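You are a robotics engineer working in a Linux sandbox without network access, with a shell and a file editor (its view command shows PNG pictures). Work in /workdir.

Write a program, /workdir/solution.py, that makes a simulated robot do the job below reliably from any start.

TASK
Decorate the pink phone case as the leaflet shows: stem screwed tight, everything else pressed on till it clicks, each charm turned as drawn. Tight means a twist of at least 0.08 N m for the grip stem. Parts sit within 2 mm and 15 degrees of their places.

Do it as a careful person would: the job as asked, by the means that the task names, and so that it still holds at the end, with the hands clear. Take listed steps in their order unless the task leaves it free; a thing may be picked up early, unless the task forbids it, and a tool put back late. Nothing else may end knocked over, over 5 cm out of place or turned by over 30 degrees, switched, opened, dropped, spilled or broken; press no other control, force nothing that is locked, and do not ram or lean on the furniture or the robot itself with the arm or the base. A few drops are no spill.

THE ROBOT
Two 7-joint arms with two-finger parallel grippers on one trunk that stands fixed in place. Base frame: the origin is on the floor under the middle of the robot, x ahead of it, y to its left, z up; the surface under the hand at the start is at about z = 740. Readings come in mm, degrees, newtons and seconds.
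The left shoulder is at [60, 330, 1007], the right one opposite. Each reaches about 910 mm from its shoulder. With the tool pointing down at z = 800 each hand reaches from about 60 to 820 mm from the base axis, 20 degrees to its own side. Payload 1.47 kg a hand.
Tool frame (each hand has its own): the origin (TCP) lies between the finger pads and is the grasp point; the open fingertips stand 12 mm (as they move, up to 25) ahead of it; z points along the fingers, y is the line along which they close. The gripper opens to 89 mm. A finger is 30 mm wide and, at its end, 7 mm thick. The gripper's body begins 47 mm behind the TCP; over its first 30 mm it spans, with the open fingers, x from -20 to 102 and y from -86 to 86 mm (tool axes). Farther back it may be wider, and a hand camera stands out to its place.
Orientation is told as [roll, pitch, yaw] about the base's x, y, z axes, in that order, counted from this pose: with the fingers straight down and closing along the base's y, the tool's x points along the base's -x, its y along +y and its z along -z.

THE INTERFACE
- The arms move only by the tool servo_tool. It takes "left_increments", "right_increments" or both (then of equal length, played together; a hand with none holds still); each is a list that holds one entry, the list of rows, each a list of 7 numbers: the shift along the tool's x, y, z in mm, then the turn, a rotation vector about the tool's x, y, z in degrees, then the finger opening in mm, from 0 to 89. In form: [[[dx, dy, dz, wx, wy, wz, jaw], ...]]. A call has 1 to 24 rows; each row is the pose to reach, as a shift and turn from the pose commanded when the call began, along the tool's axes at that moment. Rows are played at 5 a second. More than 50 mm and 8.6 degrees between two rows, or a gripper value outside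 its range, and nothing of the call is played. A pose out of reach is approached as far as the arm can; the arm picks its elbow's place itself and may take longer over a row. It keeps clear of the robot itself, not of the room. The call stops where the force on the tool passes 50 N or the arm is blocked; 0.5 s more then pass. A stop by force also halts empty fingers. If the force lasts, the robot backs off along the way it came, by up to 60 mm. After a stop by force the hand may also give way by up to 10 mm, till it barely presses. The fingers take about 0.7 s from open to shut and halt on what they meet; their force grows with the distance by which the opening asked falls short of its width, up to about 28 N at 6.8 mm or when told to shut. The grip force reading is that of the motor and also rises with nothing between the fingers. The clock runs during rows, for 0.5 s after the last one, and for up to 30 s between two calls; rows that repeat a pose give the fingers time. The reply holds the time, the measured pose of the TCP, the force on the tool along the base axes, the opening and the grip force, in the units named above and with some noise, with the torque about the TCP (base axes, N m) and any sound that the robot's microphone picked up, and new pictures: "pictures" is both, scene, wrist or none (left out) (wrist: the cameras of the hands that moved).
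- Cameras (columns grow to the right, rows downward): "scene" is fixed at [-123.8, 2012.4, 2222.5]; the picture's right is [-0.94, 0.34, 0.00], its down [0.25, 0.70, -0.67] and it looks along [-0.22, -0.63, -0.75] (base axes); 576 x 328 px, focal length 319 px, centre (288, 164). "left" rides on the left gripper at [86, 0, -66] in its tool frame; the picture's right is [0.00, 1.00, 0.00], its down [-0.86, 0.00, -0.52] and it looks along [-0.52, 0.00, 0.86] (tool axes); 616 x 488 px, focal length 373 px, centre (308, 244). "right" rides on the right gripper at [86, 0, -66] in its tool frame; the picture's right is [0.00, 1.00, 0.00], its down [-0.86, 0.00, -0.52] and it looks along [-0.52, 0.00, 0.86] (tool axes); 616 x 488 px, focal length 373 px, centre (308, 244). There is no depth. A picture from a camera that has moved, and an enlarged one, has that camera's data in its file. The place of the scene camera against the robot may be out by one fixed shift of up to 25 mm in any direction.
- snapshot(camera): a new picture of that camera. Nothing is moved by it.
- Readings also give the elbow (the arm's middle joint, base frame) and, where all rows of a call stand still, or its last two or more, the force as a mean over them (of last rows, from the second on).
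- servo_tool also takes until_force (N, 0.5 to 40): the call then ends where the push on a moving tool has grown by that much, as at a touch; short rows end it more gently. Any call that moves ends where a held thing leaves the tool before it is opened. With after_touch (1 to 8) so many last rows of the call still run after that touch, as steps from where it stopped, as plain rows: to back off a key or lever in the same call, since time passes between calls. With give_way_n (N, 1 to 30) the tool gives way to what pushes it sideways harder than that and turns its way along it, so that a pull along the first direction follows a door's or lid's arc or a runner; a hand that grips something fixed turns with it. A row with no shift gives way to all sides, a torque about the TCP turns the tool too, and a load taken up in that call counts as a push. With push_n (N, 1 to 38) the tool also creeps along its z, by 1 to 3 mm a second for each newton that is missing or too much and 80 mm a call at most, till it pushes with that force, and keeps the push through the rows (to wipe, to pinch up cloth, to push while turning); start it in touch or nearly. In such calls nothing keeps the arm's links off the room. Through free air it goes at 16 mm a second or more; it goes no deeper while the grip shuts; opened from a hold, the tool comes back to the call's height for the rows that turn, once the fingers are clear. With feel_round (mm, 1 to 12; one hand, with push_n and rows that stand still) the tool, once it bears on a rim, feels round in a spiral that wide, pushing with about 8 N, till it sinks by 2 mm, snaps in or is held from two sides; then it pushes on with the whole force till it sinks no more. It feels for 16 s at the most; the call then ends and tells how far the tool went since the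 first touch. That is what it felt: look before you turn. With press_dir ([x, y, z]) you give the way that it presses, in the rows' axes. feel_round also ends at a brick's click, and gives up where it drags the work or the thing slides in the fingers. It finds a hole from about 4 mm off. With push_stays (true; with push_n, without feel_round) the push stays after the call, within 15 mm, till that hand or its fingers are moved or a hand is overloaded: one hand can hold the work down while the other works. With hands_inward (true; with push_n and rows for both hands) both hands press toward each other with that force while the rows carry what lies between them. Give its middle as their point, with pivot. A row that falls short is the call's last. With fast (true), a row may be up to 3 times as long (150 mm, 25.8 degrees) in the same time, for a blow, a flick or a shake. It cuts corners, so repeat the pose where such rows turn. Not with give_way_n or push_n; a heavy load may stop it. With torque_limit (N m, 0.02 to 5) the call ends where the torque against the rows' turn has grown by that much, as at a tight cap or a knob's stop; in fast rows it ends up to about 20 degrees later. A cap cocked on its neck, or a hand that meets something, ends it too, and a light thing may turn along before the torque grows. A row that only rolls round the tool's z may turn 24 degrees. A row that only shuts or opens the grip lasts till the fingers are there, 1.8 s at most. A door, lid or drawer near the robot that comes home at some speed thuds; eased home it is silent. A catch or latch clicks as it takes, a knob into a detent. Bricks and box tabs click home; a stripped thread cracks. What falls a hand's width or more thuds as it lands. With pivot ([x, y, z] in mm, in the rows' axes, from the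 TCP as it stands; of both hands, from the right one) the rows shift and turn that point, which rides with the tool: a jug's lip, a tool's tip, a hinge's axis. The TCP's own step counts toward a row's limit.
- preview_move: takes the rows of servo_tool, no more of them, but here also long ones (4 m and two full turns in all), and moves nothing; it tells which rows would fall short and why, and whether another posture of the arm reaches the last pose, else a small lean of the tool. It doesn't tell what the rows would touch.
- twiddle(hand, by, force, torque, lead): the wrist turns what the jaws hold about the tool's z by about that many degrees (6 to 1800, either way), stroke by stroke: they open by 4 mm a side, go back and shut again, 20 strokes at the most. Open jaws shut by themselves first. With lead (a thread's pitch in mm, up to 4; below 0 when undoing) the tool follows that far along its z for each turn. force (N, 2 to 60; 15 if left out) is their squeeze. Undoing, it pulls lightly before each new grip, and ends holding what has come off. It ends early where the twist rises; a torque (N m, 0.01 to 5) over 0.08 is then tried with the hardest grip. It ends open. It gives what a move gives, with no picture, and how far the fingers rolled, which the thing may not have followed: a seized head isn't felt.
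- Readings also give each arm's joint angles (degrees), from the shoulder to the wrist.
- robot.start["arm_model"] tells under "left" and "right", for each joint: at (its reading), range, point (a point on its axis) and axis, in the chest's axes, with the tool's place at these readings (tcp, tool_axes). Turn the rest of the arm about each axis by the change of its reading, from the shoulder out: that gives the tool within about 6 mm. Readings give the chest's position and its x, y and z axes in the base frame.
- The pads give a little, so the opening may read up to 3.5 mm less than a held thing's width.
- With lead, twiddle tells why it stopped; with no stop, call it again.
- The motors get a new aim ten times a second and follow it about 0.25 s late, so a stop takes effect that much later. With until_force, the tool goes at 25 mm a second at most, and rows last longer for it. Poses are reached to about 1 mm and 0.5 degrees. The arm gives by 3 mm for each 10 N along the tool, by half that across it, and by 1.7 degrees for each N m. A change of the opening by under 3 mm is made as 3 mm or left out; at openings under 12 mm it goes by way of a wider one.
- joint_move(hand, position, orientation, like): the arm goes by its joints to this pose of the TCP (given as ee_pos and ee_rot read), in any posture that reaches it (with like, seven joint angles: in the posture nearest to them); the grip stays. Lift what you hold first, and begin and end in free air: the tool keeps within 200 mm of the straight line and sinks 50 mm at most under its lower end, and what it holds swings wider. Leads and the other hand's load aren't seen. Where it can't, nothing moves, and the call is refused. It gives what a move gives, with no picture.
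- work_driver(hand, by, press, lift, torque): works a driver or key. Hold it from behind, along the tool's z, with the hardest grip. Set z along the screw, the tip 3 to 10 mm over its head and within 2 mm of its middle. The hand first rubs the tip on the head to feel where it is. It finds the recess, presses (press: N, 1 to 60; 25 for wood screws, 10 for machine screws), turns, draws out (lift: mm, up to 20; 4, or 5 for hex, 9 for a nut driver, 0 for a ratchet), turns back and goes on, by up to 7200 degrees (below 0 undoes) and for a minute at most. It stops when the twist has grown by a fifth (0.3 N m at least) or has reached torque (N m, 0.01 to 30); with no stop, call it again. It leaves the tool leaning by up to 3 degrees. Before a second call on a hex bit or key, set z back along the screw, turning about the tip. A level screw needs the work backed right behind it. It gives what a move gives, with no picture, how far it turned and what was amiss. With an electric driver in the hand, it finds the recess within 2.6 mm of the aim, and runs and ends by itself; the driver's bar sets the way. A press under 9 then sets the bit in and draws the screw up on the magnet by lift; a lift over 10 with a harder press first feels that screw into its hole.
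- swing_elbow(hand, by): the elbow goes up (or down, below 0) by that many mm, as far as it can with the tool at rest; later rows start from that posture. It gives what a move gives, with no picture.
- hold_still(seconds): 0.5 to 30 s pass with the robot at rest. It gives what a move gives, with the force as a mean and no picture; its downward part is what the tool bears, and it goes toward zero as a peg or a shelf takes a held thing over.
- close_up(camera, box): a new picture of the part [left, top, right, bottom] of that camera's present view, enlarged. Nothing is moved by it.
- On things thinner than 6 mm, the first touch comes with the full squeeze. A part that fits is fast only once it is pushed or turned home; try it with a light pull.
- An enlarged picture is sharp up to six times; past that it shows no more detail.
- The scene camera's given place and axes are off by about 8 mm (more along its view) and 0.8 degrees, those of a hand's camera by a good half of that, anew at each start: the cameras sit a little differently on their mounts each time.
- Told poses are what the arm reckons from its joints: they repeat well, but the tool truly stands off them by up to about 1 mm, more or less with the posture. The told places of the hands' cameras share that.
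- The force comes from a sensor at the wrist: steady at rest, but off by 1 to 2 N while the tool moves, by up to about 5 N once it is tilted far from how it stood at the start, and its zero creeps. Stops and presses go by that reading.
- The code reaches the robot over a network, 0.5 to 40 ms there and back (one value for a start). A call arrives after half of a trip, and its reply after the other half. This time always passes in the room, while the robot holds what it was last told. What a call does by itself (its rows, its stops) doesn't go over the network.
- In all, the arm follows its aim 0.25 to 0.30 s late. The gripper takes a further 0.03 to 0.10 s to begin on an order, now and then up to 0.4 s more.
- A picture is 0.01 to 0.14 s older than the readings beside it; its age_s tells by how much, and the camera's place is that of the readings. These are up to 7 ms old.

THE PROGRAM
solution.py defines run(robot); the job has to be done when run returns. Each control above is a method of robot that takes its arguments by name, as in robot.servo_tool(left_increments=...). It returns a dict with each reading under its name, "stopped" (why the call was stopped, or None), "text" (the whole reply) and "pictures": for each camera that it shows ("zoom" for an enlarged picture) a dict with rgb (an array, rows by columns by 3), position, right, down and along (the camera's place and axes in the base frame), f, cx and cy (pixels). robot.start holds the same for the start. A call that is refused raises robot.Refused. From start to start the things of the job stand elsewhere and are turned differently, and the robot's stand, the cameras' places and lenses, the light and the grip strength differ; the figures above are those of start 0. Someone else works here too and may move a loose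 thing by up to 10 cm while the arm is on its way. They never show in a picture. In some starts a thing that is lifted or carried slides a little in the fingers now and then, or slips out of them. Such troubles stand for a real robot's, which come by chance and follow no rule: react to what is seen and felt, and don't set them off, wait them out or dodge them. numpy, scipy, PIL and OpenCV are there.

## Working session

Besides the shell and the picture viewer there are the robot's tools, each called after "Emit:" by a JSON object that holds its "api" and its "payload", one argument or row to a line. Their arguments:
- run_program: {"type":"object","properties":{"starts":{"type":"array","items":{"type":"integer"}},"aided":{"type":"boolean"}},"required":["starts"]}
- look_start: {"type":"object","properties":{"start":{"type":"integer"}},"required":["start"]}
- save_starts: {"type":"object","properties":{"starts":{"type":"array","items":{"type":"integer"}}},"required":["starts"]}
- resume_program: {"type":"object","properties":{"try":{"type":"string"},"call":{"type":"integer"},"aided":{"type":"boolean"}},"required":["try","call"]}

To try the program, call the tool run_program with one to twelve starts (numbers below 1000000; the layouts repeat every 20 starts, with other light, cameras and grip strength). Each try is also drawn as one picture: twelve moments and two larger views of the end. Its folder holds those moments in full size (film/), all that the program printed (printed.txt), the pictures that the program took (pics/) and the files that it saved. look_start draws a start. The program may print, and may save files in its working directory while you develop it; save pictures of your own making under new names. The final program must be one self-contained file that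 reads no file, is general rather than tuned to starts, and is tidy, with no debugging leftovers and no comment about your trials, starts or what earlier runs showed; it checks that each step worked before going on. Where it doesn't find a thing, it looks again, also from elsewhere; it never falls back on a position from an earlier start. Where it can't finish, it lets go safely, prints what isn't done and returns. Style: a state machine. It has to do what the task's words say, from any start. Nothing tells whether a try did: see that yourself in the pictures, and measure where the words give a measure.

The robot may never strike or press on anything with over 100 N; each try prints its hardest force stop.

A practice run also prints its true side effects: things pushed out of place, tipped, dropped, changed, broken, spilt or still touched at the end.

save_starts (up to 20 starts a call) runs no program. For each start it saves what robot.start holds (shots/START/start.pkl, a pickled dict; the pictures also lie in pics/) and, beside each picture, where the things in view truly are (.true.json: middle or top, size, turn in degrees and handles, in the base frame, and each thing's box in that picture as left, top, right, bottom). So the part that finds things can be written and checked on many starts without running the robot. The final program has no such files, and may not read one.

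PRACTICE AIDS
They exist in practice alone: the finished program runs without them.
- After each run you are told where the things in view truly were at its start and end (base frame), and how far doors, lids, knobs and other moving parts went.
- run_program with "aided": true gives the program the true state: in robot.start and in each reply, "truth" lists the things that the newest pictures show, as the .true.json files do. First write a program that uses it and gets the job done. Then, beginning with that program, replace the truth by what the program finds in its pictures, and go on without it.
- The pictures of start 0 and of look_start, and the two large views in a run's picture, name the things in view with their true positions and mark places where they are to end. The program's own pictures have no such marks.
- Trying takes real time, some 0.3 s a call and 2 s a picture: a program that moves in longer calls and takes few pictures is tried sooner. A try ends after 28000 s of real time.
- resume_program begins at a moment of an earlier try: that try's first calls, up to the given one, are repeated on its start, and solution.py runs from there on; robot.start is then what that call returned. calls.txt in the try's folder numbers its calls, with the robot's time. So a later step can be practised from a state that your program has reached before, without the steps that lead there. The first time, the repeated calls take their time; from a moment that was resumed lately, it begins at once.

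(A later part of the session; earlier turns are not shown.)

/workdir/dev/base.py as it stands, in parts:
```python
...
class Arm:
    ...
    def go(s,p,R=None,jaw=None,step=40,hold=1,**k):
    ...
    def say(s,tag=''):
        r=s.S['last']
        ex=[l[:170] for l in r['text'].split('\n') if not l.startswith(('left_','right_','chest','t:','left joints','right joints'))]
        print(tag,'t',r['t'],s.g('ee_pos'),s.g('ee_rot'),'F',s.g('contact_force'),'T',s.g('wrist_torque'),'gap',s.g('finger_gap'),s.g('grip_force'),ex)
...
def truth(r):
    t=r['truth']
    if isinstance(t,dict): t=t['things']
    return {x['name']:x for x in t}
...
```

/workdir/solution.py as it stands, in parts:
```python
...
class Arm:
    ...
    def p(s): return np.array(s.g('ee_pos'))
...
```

```bash
cd /workdir; grep -v -E '^ (at|shut|up) ' runs/012_start7/printed.txt | cut -c1-260; grep -E '^ shut' runs/012_start7/printed.txt | grep -o 'gap.*'
```

```text
camera guard
   above t 114.5 xy [ 0.3 -0.5] above seat 7.1 [0.4, -0.2, -0.1] []
   touch t 117.3 xy [ 0.  -0.1] above seat 2.2 [0.1, -0.2, 0.5] []
   push6 t 119.0 xy [0.5 0.4] above seat 2.1 [-1.4, -0.9, 5.9] []
   push12 t 120.8 xy [0.7 0.7] above seat 1.9 [-3.9, -3.6, 11.8] []
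   push18 t 122.5 xy [0.7 0.6] above seat 0.6 [-6.4, -6.1, 16.9] ['heard: snap']
   push25 t 124.3 xy [0.9 0.4] above seat -0.3 [-9.3, -10.4, 26.1] []
   open t 126.5 xy [0.5 0. ] above seat -0.3 [0.0, -0.4, 0.0] []
   truth ([535.0, 89.0, 770.0], -90.0, 0)
round charm
   above t 145.8 xy [ 0.  -0.4] above seat 7.3 [-0.3, -0.3, -0.2] []
   touch t 149.4 xy [ 0.5 -0.2] above seat 2.1 [-0.4, -0.5, 0.9] []
   push6 t 151.1 xy [ 0.8 -0.4] above seat 1.8 [-0.9, 0.5, 5.1] []
   push12 t 152.9 xy [ 0.8 -0.4] above seat 1.4 [-4.1, 2.3, 12.4] []
   push18 t 154.6 xy [ 0.8 -0.4] above seat 0.4 [-8.2, 4.5, 17.4] ['heard: snap']
   push25 t 156.4 xy [ 1.  -0.5] above seat -0.2 [-9.2, 5.9, 24.4] []
   open t 158.6 xy [ 0.5 -0.1] above seat -0.1 [-0.3, -0.2, -0.1] []
   truth ([522.0, 49.0, 771.0], -90.0, 0)
square charm
   above t 174.5 xy [ 0.3 -0.2] above seat 6.4 [-0.4, -0.3, -0.1] []
   touch t 177.7 xy [ 0.6 -0.2] above seat 1.1 [-0.1, -0.4, 0.6] []
   push6 t 179.4 xy [ 0.9 -0.6] above seat 1.0 [-1.0, 1.0, 5.3] []
   push12 t 181.2 xy [ 1.1 -0.7] above seat 0.8 [-3.1, 2.5, 11.3] []
   push18 t 182.9 xy [ 0.7 -0.4] above seat -0.0 [-6.9, 3.7, 17.6] ['heard: snap']
   push25 t 184.7 xy [ 0.7 -0.5] above seat -0.1 [-9.1, 7.0, 25.6] []
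   open t 186.9 xy [ 0.6 -0.2] above seat -0.0 [0.0, -0.1, -0.1] []
   truth ([456.0, 45.0, 771.0], -90.0, 0)
hexagon charm
   above t 204.4 xy [ 0.7 -0.1] above seat 7.1 [-0.4, 0.0, -0.1] []
   touch t 208.9 xy [0.5 0. ] above seat -3.4 [0.0, -0.4, -0.2] []
   feel t 226.1 xy [0.4 0. ] above seat -3.4 [-0.7, -0.7, 6.5] ['the left tool went since the first touch: [-0.1, 0.0, 0.0]']
   open t 228.1 xy [ 0.6 -0.1] above seat -2.6 [0.6, -0.4, 2.3] []
   truth None
diamond charm
   above t 246.2 xy [-0.8 -0.7] above seat 7.1 [0.1, -0.3, 0.0] []
   touch t 248.7 xy [-0.7 -0.7] above seat 3.5 [0.1, -0.4, 0.2] []
   push6 t 250.5 xy [0.  0.2] above seat 3.4 [-1.1, -1.8, 6.4] []
   push12 t 252.2 xy [1.1 1.5] above seat 3.4 [-1.1, -2.5, 11.4] []
   push18 t 254.0 xy [1.2 2.2] above seat 3.4 [-3.0, -5.0, 18.3] []
   push25 t 255.7 xy [1.5 2.7] above seat 3.3 [-4.4, -6.5, 25.0] []
   open t 257.5 xy [1.6 2.8] above seat 3.4 [0.0, -0.3, 0.0] []
   truth ([419.0, 100.0, 775.0], -91.0, 0)
grip disc
   above t 273.2 xy [-0.1  0.4] above seat 7.3 [0.0, -0.3, 0.1] []
   touch t 274.9 xy [0.1 0.4] above seat 6.1 [-0.1, -0.3, -0.3] []
   push6 t 276.7 xy [0.3 0.8] above seat 3.3 [-1.2, -0.9, 6.0] []
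   push12 t 278.4 xy [0.5 0.8] above seat 3.2 [-3.8, -3.5, 11.8] []
   push18 t 280.2 xy [0.6 0.9] above seat 3.0 [-4.7, -5.8, 17.7] []
   push25 t 281.9 xy [0.5 2.4] above seat -4.2 [-6.7, -5.7, 20.5] ['heard: snap']
   open t 284.1 xy [0.3 2.1] above seat -4.1 [-0.3, -0.2, 0.0] []
   truth ([484.0, 70.0, 787.0], -144.0, 0)
gap 31.2 28.2 []
gap 16.8 28.0 []
gap 14.8 27.9 []
gap 16.0 28.2 []
gap 12.4 27.8 []
gap 33.6 27.7 []
```

```bash
cd /workdir; ls runs/012_start7/pics | grep png | tr '\n' ' '; ls runs/012_start7/film; python3 -c "
import cv2,glob,numpy as np
f=sorted(glob.glob('runs/012_start7/pics/*left.png'))[-2:]+sorted(glob.glob('runs/012_start7/pics/*right.png'))[-2:]
g=sorted(glob.glob('runs/012_start7/film/*'))
print(f,[cv2.imread(x).shape for x in g])
I=[cv2.imread(x) for x in f]
cv2.imwrite('tmp/a.png',np.vstack([np.hstack(I[:2]),np.hstack(I[2:])]))
"
```

```text
032_right.png 058_right.png 080_left.png 101_left.png 119_left.png 140_right.png 160_right.png 00_93s.png
01_107s.png
02_113s.png
03_128s.png
04_145s.png
05_163s.png
06_172s.png
07_192s.png
08_226s.png
09_252s.png
10_266s.png
11_286s.png
['runs/012_start7/pics/101_left.png', 'runs/012_start7/pics/119_left.png', 'runs/012_start7/pics/140_right.png', 'runs/012_start7/pics/160_right.png'] [(400, 640, 3), (400, 640, 3), (400, 640, 3), (400, 640, 3), (400, 640, 3), (400, 640, 3), (400, 640, 3), (400, 640, 3), (400, 640, 3), (400, 640, 3), (400, 640, 3), (400, 640, 3)]
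```

View /workdir/tmp/a.png

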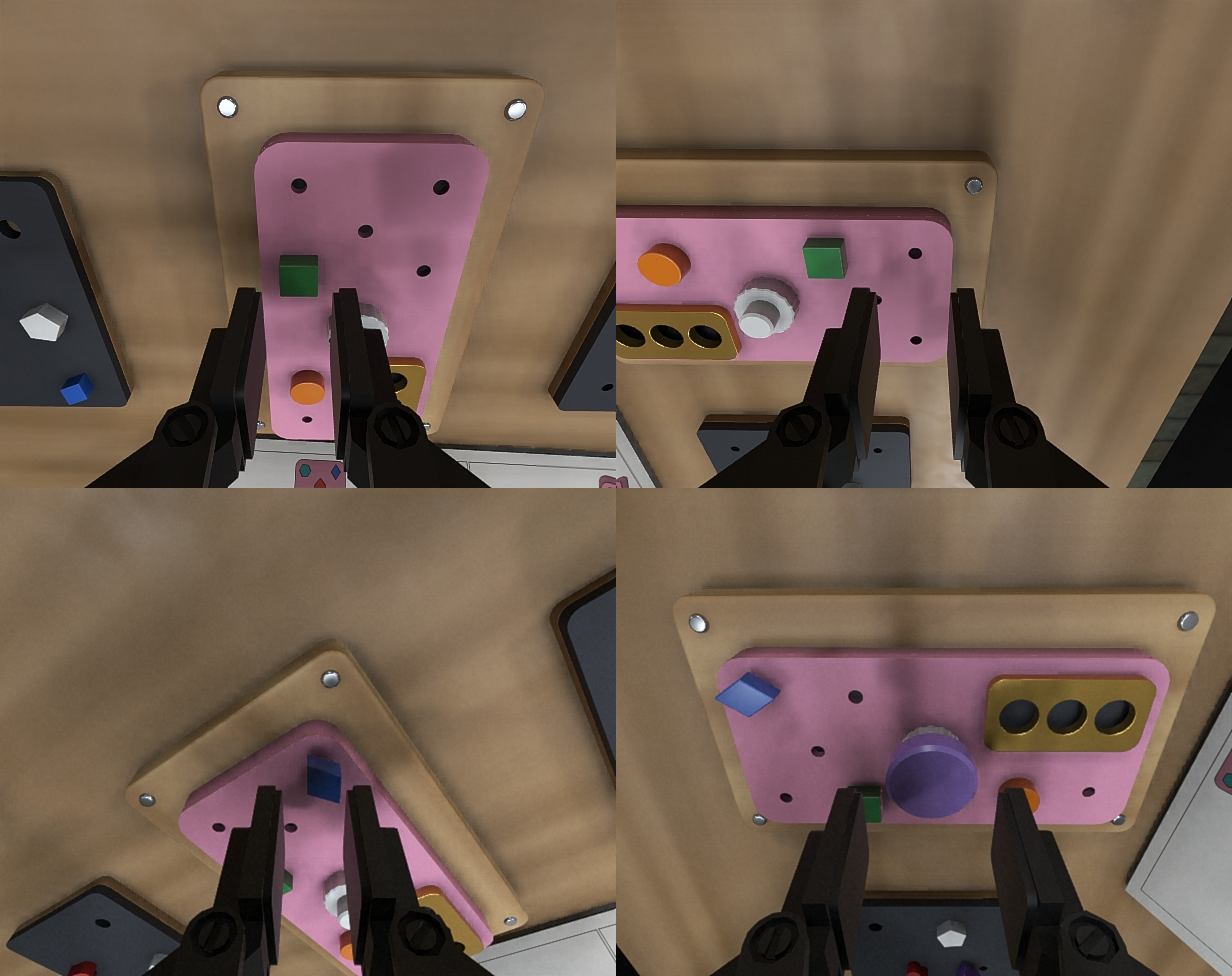

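```bash
cd /workdir; grep -n -E ' (19[0-9])\.[0-9] s' runs/012_start7/calls.txt; cat > dev/p10.py <<'E'
def run(robot):
    S={'last':robot.start}
    L=Arm(robot,'left',S); A=L
    A.say(); 
    A.go(A.p+[0,0,40],jaw=60)
    r=robot.snapshot(camera='left'); print(truth(r).get('hexagon charm'))
E
cat dev/base.py dev/p10.py > solution.py
```

```text
82:82 192.2 s servo_tool
83:83 193.2 s servo_tool
84:84 194.9 s servo_tool
85:85 195.8 s servo_tool
86:86 197.2 s servo_tool
87:87 198.8 s servo_tool
88:88 199.7 s servo_tool
```

Emit:
{"api": "resume_program", "payload": {
  "try": "runs/012_start7",
  "call": 87,
  "aided": true
}}

```text
start 7: the program ran to its end; ended at 201 s after 2 calls; force stops 0; side effects: none; picture: runs/013_start7/film.png
truly, at the start (base frame, mm): star charm middle [505.0, 232.0, 758.0], turned 107.0 degrees; round charm middle [548.0, 220.0, 754.0], turned -90.0 degrees; triangle charm middle [509.0, -125.0, 758.0], turned 12.0 degrees; square charm middle [448.0, 220.0, 754.0], turned -60.0 degrees; heart charm middle [473.0, -130.0, 754.0], turned -50.0 degrees; diamond charm middle [548.0, -80.0, 754.0], turned -120.0 degrees; hexagon charm middle [523.0, 270.0, 754.0], turned -75.0 degrees; camera guard middle [338.0, 57.0, 744.0], turned -76.0 degrees; grip stem middle [448.0, -80.0, 759.0], turned -90.0 degrees; grip disc middle [341.0, -66.0, 745.0], turned -142.0 degrees; oval charm middle [473.0, 270.0, 754.0], turned -65.0 degrees; pentagon charm middle [499.0, -80.0, 754.0], turned -65.0 degrees; charm case middle [488.0, 70.0, 762.0], turned -90.0 degrees; leaflet middle [720.0, 151.0, 873.0], turned -95.0 degrees
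truly, at the end (base frame, mm): star charm middle [505.0, 232.0, 758.0], turned 107.0 degrees; triangle charm middle [509.0, -125.0, 758.0], turned 12.0 degrees; square charm middle [446.0, 225.0, 759.0], turned 80.0 degrees; heart charm middle [473.0, -130.0, 754.0], turned -50.0 degrees; hexagon charm middle [553.0, 264.0, 758.0], turned -103.0 degrees; oval charm middle [473.0, 270.0, 754.0], turned -65.0 degrees; pentagon charm middle [499.0, -80.0, 754.0], turned -65.0 degrees; leaflet middle [720.0, 151.0, 873.0], turned -95.0 degrees; charm case middle [488.0, 70.0, 762.0], turned -90.0 degrees; small purple plug middle [507.0, 541.0, 744.0], turned -90.0 degrees; large purple plug middle [508.0, 589.0, 744.0], turned -90.0 degrees; purple lead middle [388.0, 565.0, 742.0]; pocket power bank middle [623.0, 595.0, 771.0], turned -90.0 degrees; pocket power bank middle [623.0, 650.0, 771.0], turned -90.0 degrees
 t 199.2 [523.2, 270.9, 818.7] [0.2, -0.3, 105.0] F [-0.4, 0.0, -0.1] T [0.01, -0.05, 0.0] gap 16.0 27.9 []
{'name': 'hexagon charm', 'centre': [553.0, 264.0, 758.0], 'size': [18.0, 16.0, 12.0], 'yaw': -103.0, 'tilt': 180, 'foot_top_z': [752.0, 764.0]}
```

```bash
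cd /workdir; mkdir -p src
cat > src/10_geom.py <<'E'
# ---------------------------------------------------------------- geometry

UP = np.array([0.0, 0.0, 1.0])
TOOL_DOWN = np.diag([-1.0, 1.0, -1.0])


def unit(v):
    v = np.asarray(v, float)
    return v / max(np.linalg.norm(v), 1e-9)


def turn(vector):
    """The rotation by a rotation vector in degrees."""
    return cv2.Rodrigues(np.radians(np.asarray(vector, float)))[0]


def turn_of(R):
    return Rotation.from_matrix(R).as_rotvec(degrees=True)


def spin(angle):
    c, s = math.cos(math.radians(angle)), math.sin(math.radians(angle))
    return np.array([[c, -s, 0.0], [s, c, 0.0], [0.0, 0.0, 1.0]])


def angle_between(a, b):
    return math.degrees(math.acos(min(1.0, max(-1.0, float(unit(a) @ unit(b))))))


def swing(a, b):
    """The shortest rotation that takes direction a to direction b."""
    axis = np.cross(a, b)
    if np.linalg.norm(axis) < 1e-7:
        axis = np.cross(a, [1.0, 0.0, 0.0] if abs(unit(a)[0]) < 0.9 else [0.0, 1.0, 0.0])
    return turn(unit(axis) * angle_between(a, b))


def heading(v):
    return math.degrees(math.atan2(v[1], v[0]))


def wrap(angle, period=360.0):
    return (angle + period / 2) % period - period / 2


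def tool_axes(yaw, lean=0.0):
    """Fingers down, turned by yaw; a positive lean lowers the camera's side."""
    return spin(yaw) @ TOOL_DOWN @ turn([0, lean, 0])


class Pose:
    """A rigid frame: axes R and origin p."""

    def __init__(self, R, p):
        self.R, self.p = np.array(R, float), np.array(p, float)

    def __matmul__(self, other):
        return Pose(self.R @ other.R, self.R @ other.p + self.p)

    def __call__(self, points):
        return np.asarray(points, float) @ self.R.T + self.p

    @property
    def inverse(self):
        return Pose(self.R.T, -self.R.T @ self.p)

    @property
    def tilt(self):
        return angle_between(self.R[:, 2], UP)

    def shifted(self, shift):
        return Pose(self.R, self.p + shift)

    def raised(self, height):
        return Pose(self.R, self.p + height * UP)
E
cat > src/20_arm.py <<'E'
# ---------------------------------------------------------------- hands and cameras

CAMERA_MOUNT = Pose(np.array([[0, 1, 0], [-0.85622, 0, -0.51661], [-0.51661, 0, 0.85622]]).T, [86.4, 0, -66.1])
WIDE_OPEN = 89.0


def fingertip(gap):
    """How far the fingertips stand ahead of the TCP at this opening."""
    return float(np.interp(gap, [0, 12, 20, 30, 40, 60, 89], [24.2, 25.1, 25.2, 24.7, 23.9, 21.0, 12.2]))


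class Trouble(Exception):
    """A step did not work out; the state machine decides what comes next."""


class View:
    """A picture with the pose of the tool that carried its camera."""

    def __init__(self, picture, tool, mount):
        self.rgb = np.ascontiguousarray(picture["rgb"])
        self.f = float(picture["f"])
        self.centre = np.array([picture["cx"] - 0.5, picture["cy"] - 0.5])
        self.size = np.array(self.rgb.shape[1::-1])
        self.tool = tool
        self.camera = tool @ mount

    def project(self, points, camera=None):
        camera = camera or self.camera
        local = (np.asarray(points, float) - camera.p) @ camera.R
        return self.centre + self.f * local[..., :2] / np.maximum(local[..., 2:], 1.0)

    def rays(self, pixels):
        flat = (np.asarray(pixels, float) - self.centre) / self.f
        return np.concatenate([flat, np.ones(flat.shape[:-1] + (1,))], -1) @ self.camera.R.T

    def on_level(self, pixels, z):
        rays = self.rays(pixels)
        return self.camera.p + rays * (z - self.camera.p[2]) / np.minimum(rays[..., 2:], -0.02)

    def scale(self, point):
        """Pixels per mm at this point."""
        return self.f / max((np.asarray(point) - self.camera.p) @ self.camera.R[:, 2], 1.0)

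    def shows(self, pixels, margin=0):
        return np.all((pixels >= margin) & (pixels <= self.size - 1 - margin), axis=-1)


class Hand:
    """One arm with its gripper and camera."""

    def __init__(self, robot, side, latest):
        self.robot, self.side, self.latest = robot, side, latest
        self.sign = 1 if side == "left" else -1
        self.shoulder = np.array(robot.start["chest position"]) + robot.start["arm_model"][side]["point"][0]
        self.lens = robot.start["pictures"][side]
        self.mount = CAMERA_MOUNT
        self.jaw = WIDE_OPEN

    def read(self, name):
        return self.latest[f"{self.side}_{name}"]

    def note(self, reply):
        self.latest.update({"stopped": None, **reply})
        return reply

    @property
    def pose(self):
        R = Rotation.from_euler("xyz", self.read("ee_rot"), degrees=True).as_matrix()
        return Pose(R @ TOOL_DOWN, self.read("ee_pos"))

    @property
    def force(self):
        return np.array(self.read("contact_force"))

    @property
    def gap(self):
        return float(self.read("finger_gap"))

    def stretch(self, pose):
        """Distance from shoulder to wrist, and how far the last joint is wound (0 to 360)."""
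        along = pose.R[:, 2]
        arm = pose.p - 246.8 * along - self.shoulder
        outward = unit(arm - (arm @ along) * along)
        return np.linalg.norm(arm - 76 * outward), heading([-outward @ pose.R[:, 0], outward @ pose.R[:, 1]]) * -1 % 360

    def reaches(self, pose, spare=6.0):
        stretch, winding = self.stretch(pose)
        return 200 < stretch < 648.5 - spare and 22 < winding < 338

    def play(self, rows, **options):
        """Plays rows of (shift, turn, opening) and returns the reply."""
        rows = [[float(x) for x in (*shift, *vector, jaw)] for shift, vector, jaw in rows]
        return self.note(self.robot.servo_tool(**{f"{self.side}_increments": [rows]}, pictures="none", **options))

    def path(self, goal, step):
        """Poses from here to the goal that turn the way round that the last joint allows."""
        here = self.pose
        wound = 180 + self.sign * self.read("joint angles")[6]
        leans, yaws = [], []
        for pose, winding in ((here, wound), (goal, self.stretch(goal)[1])):
            lean = swing(-UP, pose.R[:, 2])
            about = heading(pose.p - self.shoulder) + winding
            leans.append(turn_of(lean))
            yaws.append(about + wrap(heading(-(lean.T @ pose.R)[:, 0]) - about))
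        if angle_between(here.R[:, 0], goal.R[:, 0]) < 12 and abs(yaws[1] - yaws[0]) > 180:
            yaws[1] = yaws[0] + wrap(yaws[1] - yaws[0])
        angle = math.hypot(yaws[1] - yaws[0], np.linalg.norm(leans[1] - leans[0]))
        count = max(1, math.ceil(np.linalg.norm(goal.p - here.p) / step), math.ceil(angle / 7.5))
        return [Pose(turn(leans[0] + s * (leans[1] - leans[0])) @ tool_axes(yaws[0] + s * (yaws[1] - yaws[0])),
                     here.p + s * (goal.p - here.p)) for s in np.arange(1, count + 1) / count]

    def move(self, goal, jaw=None, step=40.0, **options):
        """Goes straight to the goal. Returns why it was stopped, or None."""
        self.jaw = self.jaw if jaw is None else jaw
        for _ in range(8):
            path = self.path(goal, step)
            back = self.pose.inverse
            rows = [(back(pose.p), turn_of(back.R @ pose.R), self.jaw) for pose in path[:22]]
            stopped = self.play(rows + rows[-1:], **options)["stopped"]
            if stopped or len(path) <= 22:
                return stopped
        return "the goal was not reached"

    def set_jaw(self, jaw):
        self.jaw = jaw
        return self.play([((0, 0, 0), (0, 0, 0), jaw)] * 3)

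    def look(self):
        picture = self.note(self.robot.snapshot(camera=self.side))["pictures"][self.side]
        return View(picture, self.pose, self.mount)

    def look_at(self, point, radius):
        """An enlarged picture of what lies within the radius of the point."""
        whole = View(self.lens, self.pose, self.mount)
        half = np.minimum(max(radius * whole.scale(point), 41) * whole.size / whole.size[1], whole.size / 2)
        centre = np.clip(whole.project(point), half, whole.size - half)
        box = [int(round(x)) for x in (*(centre - half), *(centre + half))]
        picture = self.note(self.robot.close_up(camera=self.side, box=box))["pictures"]["zoom"]
        return View(picture, self.pose, self.mount)

    def viewpoint(self, point, R, distance, below=-6.0):
        """The tool pose with axes R whose camera sees the point so many degrees below its axis."""
        ray = self.mount.R @ [0, math.sin(math.radians(below)), math.cos(math.radians(below))]
        return Pose(R, point - R @ (self.mount.p + distance * ray))
E
cat > src/00_head.py <<'E'
import math

import cv2
import numpy as np
from scipy.optimize import least_squares
from scipy.spatial.transform import Rotation


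E
cat > dev/collect.py <<'E'

import pickle
def truth(r):
    t=r['truth']
    if isinstance(t,dict): t=t['things']
    return {x['name']:x for x in t}
def pack(v,H): return dict(rgb=v.rgb,f=v.f,cx=v.centre[0]+.5,cy=v.centre[1]+.5,R=v.tool.R,p=v.tool.p,side=H.side,gap=H.gap,truth=truth(H.latest))
def run(robot):
    latest=dict(robot.start); L=Hand(robot,'left',latest); R=Hand(robot,'right',latest)
    T=truth(robot.start); D={}
    def take(key,H,v):
        D.setdefault(key,[]).append(pack(v,H)); T.update(truth(latest))
    for H in (L,R):
        H.move(Pose(tool_axes(0),[340,H.sign*190,1100])); take('survey',H,H.look())
    for H in (L,R):
        H.move(Pose(tool_axes(0,-12),[430,H.sign*130,1120])); take('survey2',H,H.look())
    park=lambda H: H.move(Pose(tool_axes(H.sign*60),[300,H.sign*420,1020]))
    park(L); park(R)
    C=np.array(T['charm case']['centre'])+[0,0,6.5]
    for H in (L,R):
        for yaw,lean,off,dist in [(20,0,(0,-40),230),(20,15,(0,50),200),(90,0,(0,0),180),(90,-12,(-30,0),230),(160,0,(0,0),220),(160,15,(-50,0),200)]:
            P=H.viewpoint(C+[*off,0],tool_axes(H.sign*yaw,lean),dist)
            while not H.stretch(P)[0]<635: P=P.shifted(5*unit((H.shoulder-P.p)*[1,1,0]))
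            s=H.move(P); take('cal',H,H.look())
            if s or np.linalg.norm(H.pose.p-P.p)>3: print('miss',H.side,yaw,lean,s,H.pose.p-P.p,H.stretch(P),H.read('joint angles')[6])
        for n,t in list(T.items()):
            if not any(k in n for k in ('charm','grip','guard')) or n=='charm case' or 'oval' in n or 'pentagon' in n: continue
            X=np.array(t['centre'])
            if (X[1]>C[1])!=(H is L): continue
            az=heading(X-H.shoulder)
            for k,rel in enumerate((40,-40) if X[0]>C[0]+100 else (40,110)):
                P=H.viewpoint(X,tool_axes(az+rel*H.sign,0),200,4)
                for ln in (0,-10,-20):
                    P=H.viewpoint(X,tool_axes(az+rel*H.sign,ln),200,4)
                    if H.reaches(P): break
                s=H.move(P); take(n,H,H.look_at(X,42 if 'guard' in n else 26))
                if s or np.linalg.norm(H.pose.p-P.p)>3: print('miss',n,s,H.pose.p-P.p,H.stretch(P),H.read('joint angles')[6])
        H.move(H.pose.raised(60)); park(H)
    D['truth']=T
    pickle.dump(D,open('data.pkl','wb'))
E
cat src/00_head.py src/10_geom.py src/20_arm.py dev/collect.py > solution.py
cat > tmp/t.py <<'E'
import pickle
exec(open('solution.py').read())
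class Rb: pass
for s in (0,3):
    r=Rb(); r.start=pickle.load(open(f'shots/{s}/start.pkl','rb'))
    for side in ('left','right'):
        H=Hand(r,side,dict(r.start)); print(H.stretch(H.pose),180+H.sign*H.read('joint angles')[6], tool_axes(0,10)[:,0])
E
python3 tmp/t.py
```

```text
(np.float64(421.0703034762137), 26.266036687848242) 28.19999999999999 [-0.98480775  0.          0.17364818]
(np.float64(428.8763170243949), 341.4887631778134) 319.2 [-0.98480775  0.          0.17364818]
(np.float64(438.69792278453536), 17.036073975070515) 44.400000000000006 [-0.98480775  0.          0.17364818]
(np.float64(476.13032807702973), 328.8710802930653) 329.1 [-0.98480775  0.          0.17364818]
```

```bash
cd /workdir; sed -i "s/a positive lean lowers the camera's side/a positive lean raises the camera's side/" src/10_geom.py; cat src/00_head.py src/10_geom.py src/20_arm.py dev/collect.py > solution.py
```

```text
(no output)
```

Emit:
{"api": "run_program", "payload": {
  "starts": [18,19,8,3,22,24,29,36],
  "aided": true
}}

```text
start 18: the program ran to its end; ended at 119 s after 80 calls; force stops 0; side effects: none; picture: runs/014_start18/film.png
truly, at the start (base frame, mm): star charm middle [649.0, 120.0, 754.0], turned -70.0 degrees; round charm middle [700.0, 131.0, 758.0], turned -114.0 degrees; triangle charm middle [654.0, -220.0, 758.0], turned -176.0 degrees; square charm middle [607.0, 136.0, 758.0], turned 1.0 degrees; heart charm middle [607.0, -239.0, 758.0], turned 139.0 degrees; diamond charm middle [698.0, -180.0, 754.0], turned -120.0 degrees; hexagon charm middle [673.0, 170.0, 754.0], turned -75.0 degrees; camera guard middle [461.0, -15.0, 744.0], turned -80.0 degrees; grip stem middle [598.0, -180.0, 759.0], turned -90.0 degrees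; grip disc middle [835.0, -184.0, 745.0], turned -162.0 degrees; pentagon charm middle [649.0, -180.0, 754.0], turned -65.0 degrees; charm case middle [638.0, -30.0, 762.0], turned -90.0 degrees; oval charm middle [623.0, 170.0, 754.0], turned -65.0 degrees
truly, at the end (base frame, mm): star charm middle [649.0, 120.0, 754.0], turned -70.0 degrees; square charm middle [607.0, 136.0, 758.0], turned 1.0 degrees; camera guard middle [461.0, -15.0, 744.0], turned -80.0 degrees; grip stem middle [598.0, -180.0, 759.0], turned -90.0 degrees; grip disc middle [835.0, -184.0, 745.0], turned -162.0 degrees

start 19: the program ran to its end; ended at 118 s after 80 calls; force stops 0; side effects: none; picture: runs/014_start19/film.png
truly, at the start (base frame, mm): star charm middle [583.0, 230.0, 758.0], turned 11.0 degrees; round charm middle [698.0, 220.0, 754.0], turned -90.0 degrees; triangle charm middle [675.0, -131.0, 754.0], turned -115.0 degrees; square charm middle [645.0, 229.0, 758.0], turned 27.0 degrees; heart charm middle [614.0, -123.0, 758.0], turned -108.0 degrees; diamond charm middle [709.0, -120.0, 758.0], turned -20.0 degrees; hexagon charm middle [704.0, 260.0, 758.0], turned -108.0 degrees; camera guard middle [474.0, 240.0, 744.0], turned 66.0 degrees; grip stem middle [598.0, -80.0, 759.0], turned -90.0 degrees; grip disc middle [758.0, -8.0, 745.0], turned 175.0 degrees; pentagon charm middle [649.0, -80.0, 754.0], turned -65.0 degrees; charm case middle [638.0, 70.0, 762.0], turned -90.0 degrees; oval charm middle [623.0, 270.0, 754.0], turned -65.0 degrees
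truly, at the end (base frame, mm): star charm middle [583.0, 230.0, 758.0], turned 11.0 degrees; square charm middle [645.0, 229.0, 758.0], turned 27.0 degrees; camera guard middle [474.0, 240.0, 744.0], turned 66.0 degrees; grip stem middle [598.0, -80.0, 759.0], turned -90.0 degrees; grip disc middle [758.0, -8.0, 745.0], turned 175.0 degrees; purple lead middle [538.0, 565.0, 742.0]
miss right 20 0 None [ 2.91002686 -2.32533694 -2.27189693] (np.float64(616.6094105687644), 307.330942053872) -140.3

start 8: the program ran to its end; ended at 126 s after 82 calls; force stops 0; side effects: none; picture: runs/014_start8/film.png
truly, at the start (base frame, mm): star charm middle [492.0, 178.0, 758.0], turned 19.0 degrees; round charm middle [557.0, 208.0, 758.0], turned 164.0 degrees; triangle charm middle [550.0, -172.0, 758.0], turned -30.0 degrees; square charm middle [448.0, 170.0, 754.0], turned -60.0 degrees; heart charm middle [473.0, -180.0, 754.0], turned -50.0 degrees; diamond charm middle [548.0, -130.0, 754.0], turned -120.0 degrees; hexagon charm middle [523.0, 220.0, 754.0], turned -75.0 degrees; camera guard middle [612.0, 120.0, 744.0], turned 138.0 degrees; grip stem middle [451.0, -117.0, 763.0], turned 0.0 degrees; grip disc middle [636.0, -135.0, 745.0], turned -26.0 degrees; pentagon charm middle [499.0, -130.0, 754.0], turned -65.0 degrees; charm case middle [488.0, 20.0, 762.0], turned -90.0 degrees; oval charm middle [473.0, 220.0, 754.0], turned -65.0 degrees; leaflet middle [795.0, -3.0, 873.0], turned -86.0 degrees
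truly, at the end (base frame, mm): star charm middle [492.0, 178.0, 758.0], turned 19.0 degrees; square charm middle [448.0, 170.0, 754.0], turned -60.0 degrees; camera guard middle [612.0, 120.0, 744.0], turned 138.0 degrees; grip stem middle [451.0, -117.0, 763.0], turned 0.0 degrees; grip disc middle [636.0, -135.0, 745.0], turned -26.0 degrees; pentagon charm middle [499.0, -130.0, 754.0], turned -65.0 degrees

start 3: the program ran to its end; ended at 106 s after 78 calls; force stops 0; side effects: none; picture: runs/014_start3/film.png
truly, at the start (base frame, mm): star charm middle [449.0, 270.0, 754.0], turned -70.0 degrees; round charm middle [498.0, 270.0, 754.0], turned -90.0 degrees; triangle charm middle [495.0, -72.0, 758.0], turned 120.0 degrees; square charm middle [407.0, 274.0, 758.0], turned -105.0 degrees; heart charm middle [423.0, -80.0, 754.0], turned -50.0 degrees; diamond charm middle [498.0, -30.0, 754.0], turned -120.0 degrees; hexagon charm middle [473.0, 320.0, 754.0], turned -75.0 degrees; camera guard middle [271.0, -56.0, 744.0], turned 11.0 degrees; grip stem middle [398.0, -30.0, 759.0], turned -90.0 degrees; grip disc middle [269.0, 124.0, 745.0], turned 12.0 degrees; pentagon charm middle [449.0, -30.0, 754.0], turned -65.0 degrees; charm case middle [438.0, 120.0, 762.0], turned -90.0 degrees; oval charm middle [423.0, 320.0, 754.0], turned -65.0 degrees; leaflet middle [700.0, 157.0, 873.0], turned -72.0 degrees
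truly, at the end (base frame, mm): star charm middle [449.0, 270.0, 754.0], turned -70.0 degrees; triangle charm middle [495.0, -72.0, 758.0], turned 120.0 degrees; square charm middle [407.0, 274.0, 758.0], turned -105.0 degrees; heart charm middle [423.0, -80.0, 754.0], turned -50.0 degrees; diamond charm middle [498.0, -30.0, 754.0], turned -120.0 degrees; camera guard middle [271.0, -56.0, 744.0], turned 11.0 degrees; grip stem middle [398.0, -30.0, 759.0], turned -90.0 degrees; grip disc middle [269.0, 124.0, 745.0], turned 12.0 degrees; charm case middle [438.0, 120.0, 762.0], turned -90.0 degrees; pocket power bank middle [573.0, 645.0, 771.0], turned -90.0 degrees

start 22: the program ran to its end; ended at 105 s after 78 calls; force stops 0; side effects: none; picture: runs/014_start22/film.png
truly, at the start (base frame, mm): star charm middle [499.0, 220.0, 754.0], turned -70.0 degrees; round charm middle [547.0, 280.0, 758.0], turned 122.0 degrees; triangle charm middle [525.0, -131.0, 754.0], turned -115.0 degrees; square charm middle [448.0, 220.0, 754.0], turned -60.0 degrees; heart charm middle [473.0, -132.0, 757.0], turned 25.0 degrees; diamond charm middle [548.0, -80.0, 754.0], turned -120.0 degrees; hexagon charm middle [509.0, 256.0, 758.0], turned 88.0 degrees; camera guard middle [360.0, -24.0, 744.0], turned 128.0 degrees; grip stem middle [448.0, -80.0, 759.0], turned -90.0 degrees; grip disc middle [322.0, 81.0, 745.0], turned 176.0 degrees; pentagon charm middle [499.0, -80.0, 754.0], turned -65.0 degrees; charm case middle [488.0, 70.0, 762.0], turned -90.0 degrees; oval charm middle [473.0, 270.0, 754.0], turned -65.0 degrees; leaflet middle [749.0, -31.0, 873.0], turned -104.0 degrees
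truly, at the end (base frame, mm): star charm middle [499.0, 220.0, 754.0], turned -70.0 degrees; square charm middle [448.0, 220.0, 754.0], turned -60.0 degrees; camera guard middle [360.0, -24.0, 744.0], turned 128.0 degrees; grip stem middle [448.0, -80.0, 759.0], turned -90.0 degrees; grip disc middle [322.0, 81.0, 745.0], turned 176.0 degrees; pocket power bank middle [623.0, 595.0, 771.0], turned -90.0 degrees

start 24: the program ran to its end; ended at 103 s after 78 calls; force stops 0; side effects: none; picture: runs/014_start24/film.png
truly, at the start (base frame, mm): star charm middle [639.0, 265.0, 758.0], turned -80.0 degrees; round charm middle [698.0, 270.0, 754.0], turned -90.0 degrees; triangle charm middle [675.0, -81.0, 754.0], turned -115.0 degrees; square charm middle [598.0, 270.0, 754.0], turned -60.0 degrees; heart charm middle [623.0, -80.0, 754.0], turned -50.0 degrees; diamond charm middle [698.0, -30.0, 754.0], turned -120.0 degrees; hexagon charm middle [673.0, 320.0, 754.0], turned -75.0 degrees; camera guard middle [594.0, 409.0, 744.0], turned -2.0 degrees; grip stem middle [598.0, -30.0, 759.0], turned -90.0 degrees; grip disc middle [475.0, -169.0, 745.0], turned 162.0 degrees; pentagon charm middle [649.0, -30.0, 754.0], turned -65.0 degrees; charm case middle [638.0, 120.0, 762.0], turned -90.0 degrees; oval charm middle [623.0, 320.0, 754.0], turned -65.0 degrees
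truly, at the end (base frame, mm): star charm middle [639.0, 265.0, 758.0], turned -80.0 degrees; round charm middle [698.0, 270.0, 754.0], turned -90.0 degrees; square charm middle [598.0, 270.0, 754.0], turned -60.0 degrees; grip stem middle [598.0, -30.0, 759.0], turned -90.0 degrees; grip disc middle [475.0, -169.0, 745.0], turned 162.0 degrees; purple lead middle [538.0, 615.0, 742.0]; oval charm middle [623.0, 320.0, 754.0], turned -65.0 degrees
miss diamond charm None [-13.76461161 -27.69787857   7.64880694] (np.float64(695.6020668737335), 242.71826231520083) -99.2

start 29: the program ran to its end; ended at 106 s after 78 calls; force stops 0; side effects: none; picture: runs/014_start29/film.png
truly, at the start (base frame, mm): star charm middle [599.0, 120.0, 754.0], turned -70.0 degrees; round charm middle [648.0, 120.0, 754.0], turned -90.0 degrees; triangle charm middle [624.0, -220.0, 758.0], turned -13.0 degrees; square charm middle [537.0, 182.0, 758.0], turned -149.0 degrees; heart charm middle [573.0, -230.0, 754.0], turned -50.0 degrees; diamond charm middle [648.0, -180.0, 754.0], turned -120.0 degrees; hexagon charm middle [651.0, 160.0, 758.0], turned -18.0 degrees; camera guard middle [538.0, 271.0, 744.0], turned -126.0 degrees; grip stem middle [548.0, -180.0, 759.0], turned -90.0 degrees; grip disc middle [646.0, -316.0, 745.0], turned -9.0 degrees; pentagon charm middle [599.0, -180.0, 754.0], turned -65.0 degrees; charm case middle [588.0, -30.0, 762.0], turned -90.0 degrees; oval charm middle [573.0, 170.0, 754.0], turned -65.0 degrees
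truly, at the end (base frame, mm): star charm middle [599.0, 120.0, 754.0], turned -70.0 degrees; square charm middle [537.0, 182.0, 758.0], turned -149.0 degrees; grip stem middle [548.0, -180.0, 759.0], turned -90.0 degrees; grip disc middle [646.0, -316.0, 745.0], turned -9.0 degrees; purple lead middle [488.0, 465.0, 742.0]

start 36: the program ran to its end; ended at 104 s after 78 calls; force stops 0; side effects: none; picture: runs/014_start36/film.png
truly, at the start (base frame, mm): star charm middle [599.0, 170.0, 754.0], turned -70.0 degrees; round charm middle [648.0, 170.0, 754.0], turned -90.0 degrees; triangle charm middle [625.0, -181.0, 754.0], turned -115.0 degrees; square charm middle [658.0, 233.0, 758.0], turned 164.0 degrees; heart charm middle [550.0, -190.0, 758.0], turned -117.0 degrees; diamond charm middle [648.0, -130.0, 754.0], turned -120.0 degrees; hexagon charm middle [623.0, 220.0, 754.0], turned -75.0 degrees; camera guard middle [442.0, 114.0, 744.0], turned 165.0 degrees; grip stem middle [548.0, -130.0, 759.0], turned -90.0 degrees; grip disc middle [536.0, -59.0, 745.0], turned 94.0 degrees; pentagon charm middle [599.0, -130.0, 754.0], turned -65.0 degrees; oval charm middle [573.0, 220.0, 754.0], turned -65.0 degrees; charm case middle [588.0, 20.0, 762.0], turned -90.0 degrees; purple lead middle [488.0, 515.0, 742.0]
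truly, at the end (base frame, mm): star charm middle [599.0, 170.0, 754.0], turned -70.0 degrees; camera guard middle [442.0, 114.0, 744.0], turned 165.0 degrees; grip stem middle [548.0, -130.0, 759.0], turned -90.0 degrees; grip disc middle [536.0, -59.0, 745.0], turned 94.0 degrees; purple lead middle [488.0, 515.0, 742.0]
miss left 20 0 None [ 2.01002686  1.52533694 -1.97189693] (np.float64(571.1491887465165), 54.36927625969348) -126.7
```

```bash
cd /workdir; cat > dev/drop.py <<'E'

import pickle
def truth(r):
    t=r['truth']
    if isinstance(t,dict): t=t['things']
    return {x['name']:x for x in t}
def pack(v,H): return dict(rgb=v.rgb,f=v.f,cx=v.centre[0]+.5,cy=v.centre[1]+.5,R=v.tool.R,p=v.tool.p,side=H.side,gap=H.gap,truth=truth(H.latest))
G={'grip stem':(0,26,-5),'camera guard':(0,31,1),'round charm':(0,17,1),'star charm':(90,19,1),'heart charm':(90,16,1),'square charm':(0,15,1),'triangle charm':(90,16,1),'hexagon charm':(90,16,1),'diamond charm':(35.5,12,1),'grip disc':(0,34,-2.5)}
def run(robot):
    latest=dict(robot.start); L=Hand(robot,'left',latest); R=Hand(robot,'right',latest)
    T=truth(robot.start); D={}; rng=np.random.default_rng(int(abs(L.pose.p[0])*10))
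    def take(key,H,v):
        D.setdefault(key,[]).append(pack(v,H)); T.update(truth(latest))
    for H in (L,R):
        H.move(Pose(tool_axes(0),[340,H.sign*190,1100])); take('survey',H,H.look())
    park=lambda H: H.move(Pose(tool_axes(H.sign*60),[300,H.sign*420,1020]),jaw=89)
    park(L); park(R)
    C=np.array(T['charm case']['centre'])+[0,0,6.5]; out=[]
    for H in (L,R):
        for yaw,lean,off,dist in [(20,0,(0,-40),230),(20,15,(0,50),200),(90,0,(0,0),180),(90,-12,(-30,0),230),(160,0,(0,0),220),(160,15,(-50,0),200)]:
            P=H.viewpoint(C+[*off,0],tool_axes(H.sign*yaw,lean),dist)
            while not H.stretch(P)[0]<635: P=P.shifted(5*unit((H.shoulder-P.p)*[1,1,0]))
            s=H.move(P); H.move(P); take('cal',H,H.look())
        for n in [n for n in G if (T[n]['centre'][1]>C[1])==(H is L)]:
            t=T[n]; X=np.array(t['centre']); a,w,dz=G[n]
            if t['tilt']>10: continue
            az=heading(X-H.shoulder); yaw=t['yaw']+a-90
            yaw=az+H.sign*(30+(H.sign*(yaw-az)-30)%180)
            P=Pose(tool_axes(yaw),X+[0.4,0,dz+fingertip(w)])
            H.move(P.raised(60),jaw=w+12); H.move(P.raised(25)); take('hover '+n,H,H.look_at(X,26)); H.move(P,step=10); H.move(P); H.set_jaw(0); g=H.gap
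            take('shut '+n,H,H.look_at(X,42 if 'guard' in n else 24))
            s=H.move(P.raised(45),step=15)
            if not s:
                take('hand '+n,H,H.look_at(H.pose([0,0,25]),42 if 'guard' in n else 24))
                where=rng.integers(3); Y=[X[:2],C[:2]+rng.uniform(-1,1,2)*[60,20],np.array([C[0]-rng.uniform(130,170),X[1]])][where]
                s=H.move(Pose(P.R,[*Y,P.p[2]+45]))
                if not s: take('hand '+n,H,H.look_at(H.pose([0,0,25]),42 if 'guard' in n else 24))
            H.set_jaw(50); H.move(H.pose.raised(90),jaw=89); H.look(); T.update(truth(latest)); H.look(); T.update(truth(latest))
            t=T[n]; X=np.array(t['centre']); out.append(f"{n.split()[n[0] in 'gc']} g{g} {'SLIP ' if s else ''}z{X[2]:.0f} T{t['tilt']}")
            az=heading(X-H.shoulder)
            for k,rel in enumerate((40,110)):
                P=H.viewpoint(X,tool_axes(az+rel*H.sign,0),200,4)
                if not H.reaches(P): continue
                H.move(P); H.move(P); take(n,H,H.look_at(X,42 if 'guard' in n else 26))
        H.move(H.pose.raised(60)); park(H)
    D['truth']=T; print('; '.join(out))
    pickle.dump(D,open('data.pkl','wb'))
E
cat src/00_head.py src/10_geom.py src/20_arm.py dev/drop.py > solution.py
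python3 -c "
import cv2,pickle,numpy as np
rows=[]
for s in (18,19,8,3):
    D=pickle.load(open(f'runs/014_start{s}/data.pkl','rb'))
    rows.append(np.hstack([v['rgb'][::-1,::-1,::-1] for v in D['survey']+D['survey2']]))
cv2.imwrite('tmp/a.png',cv2.resize(np.vstack(rows),None,fx=.7,fy=.7,interpolation=cv2.INTER_AREA))
"
```

```text
(no output)
```

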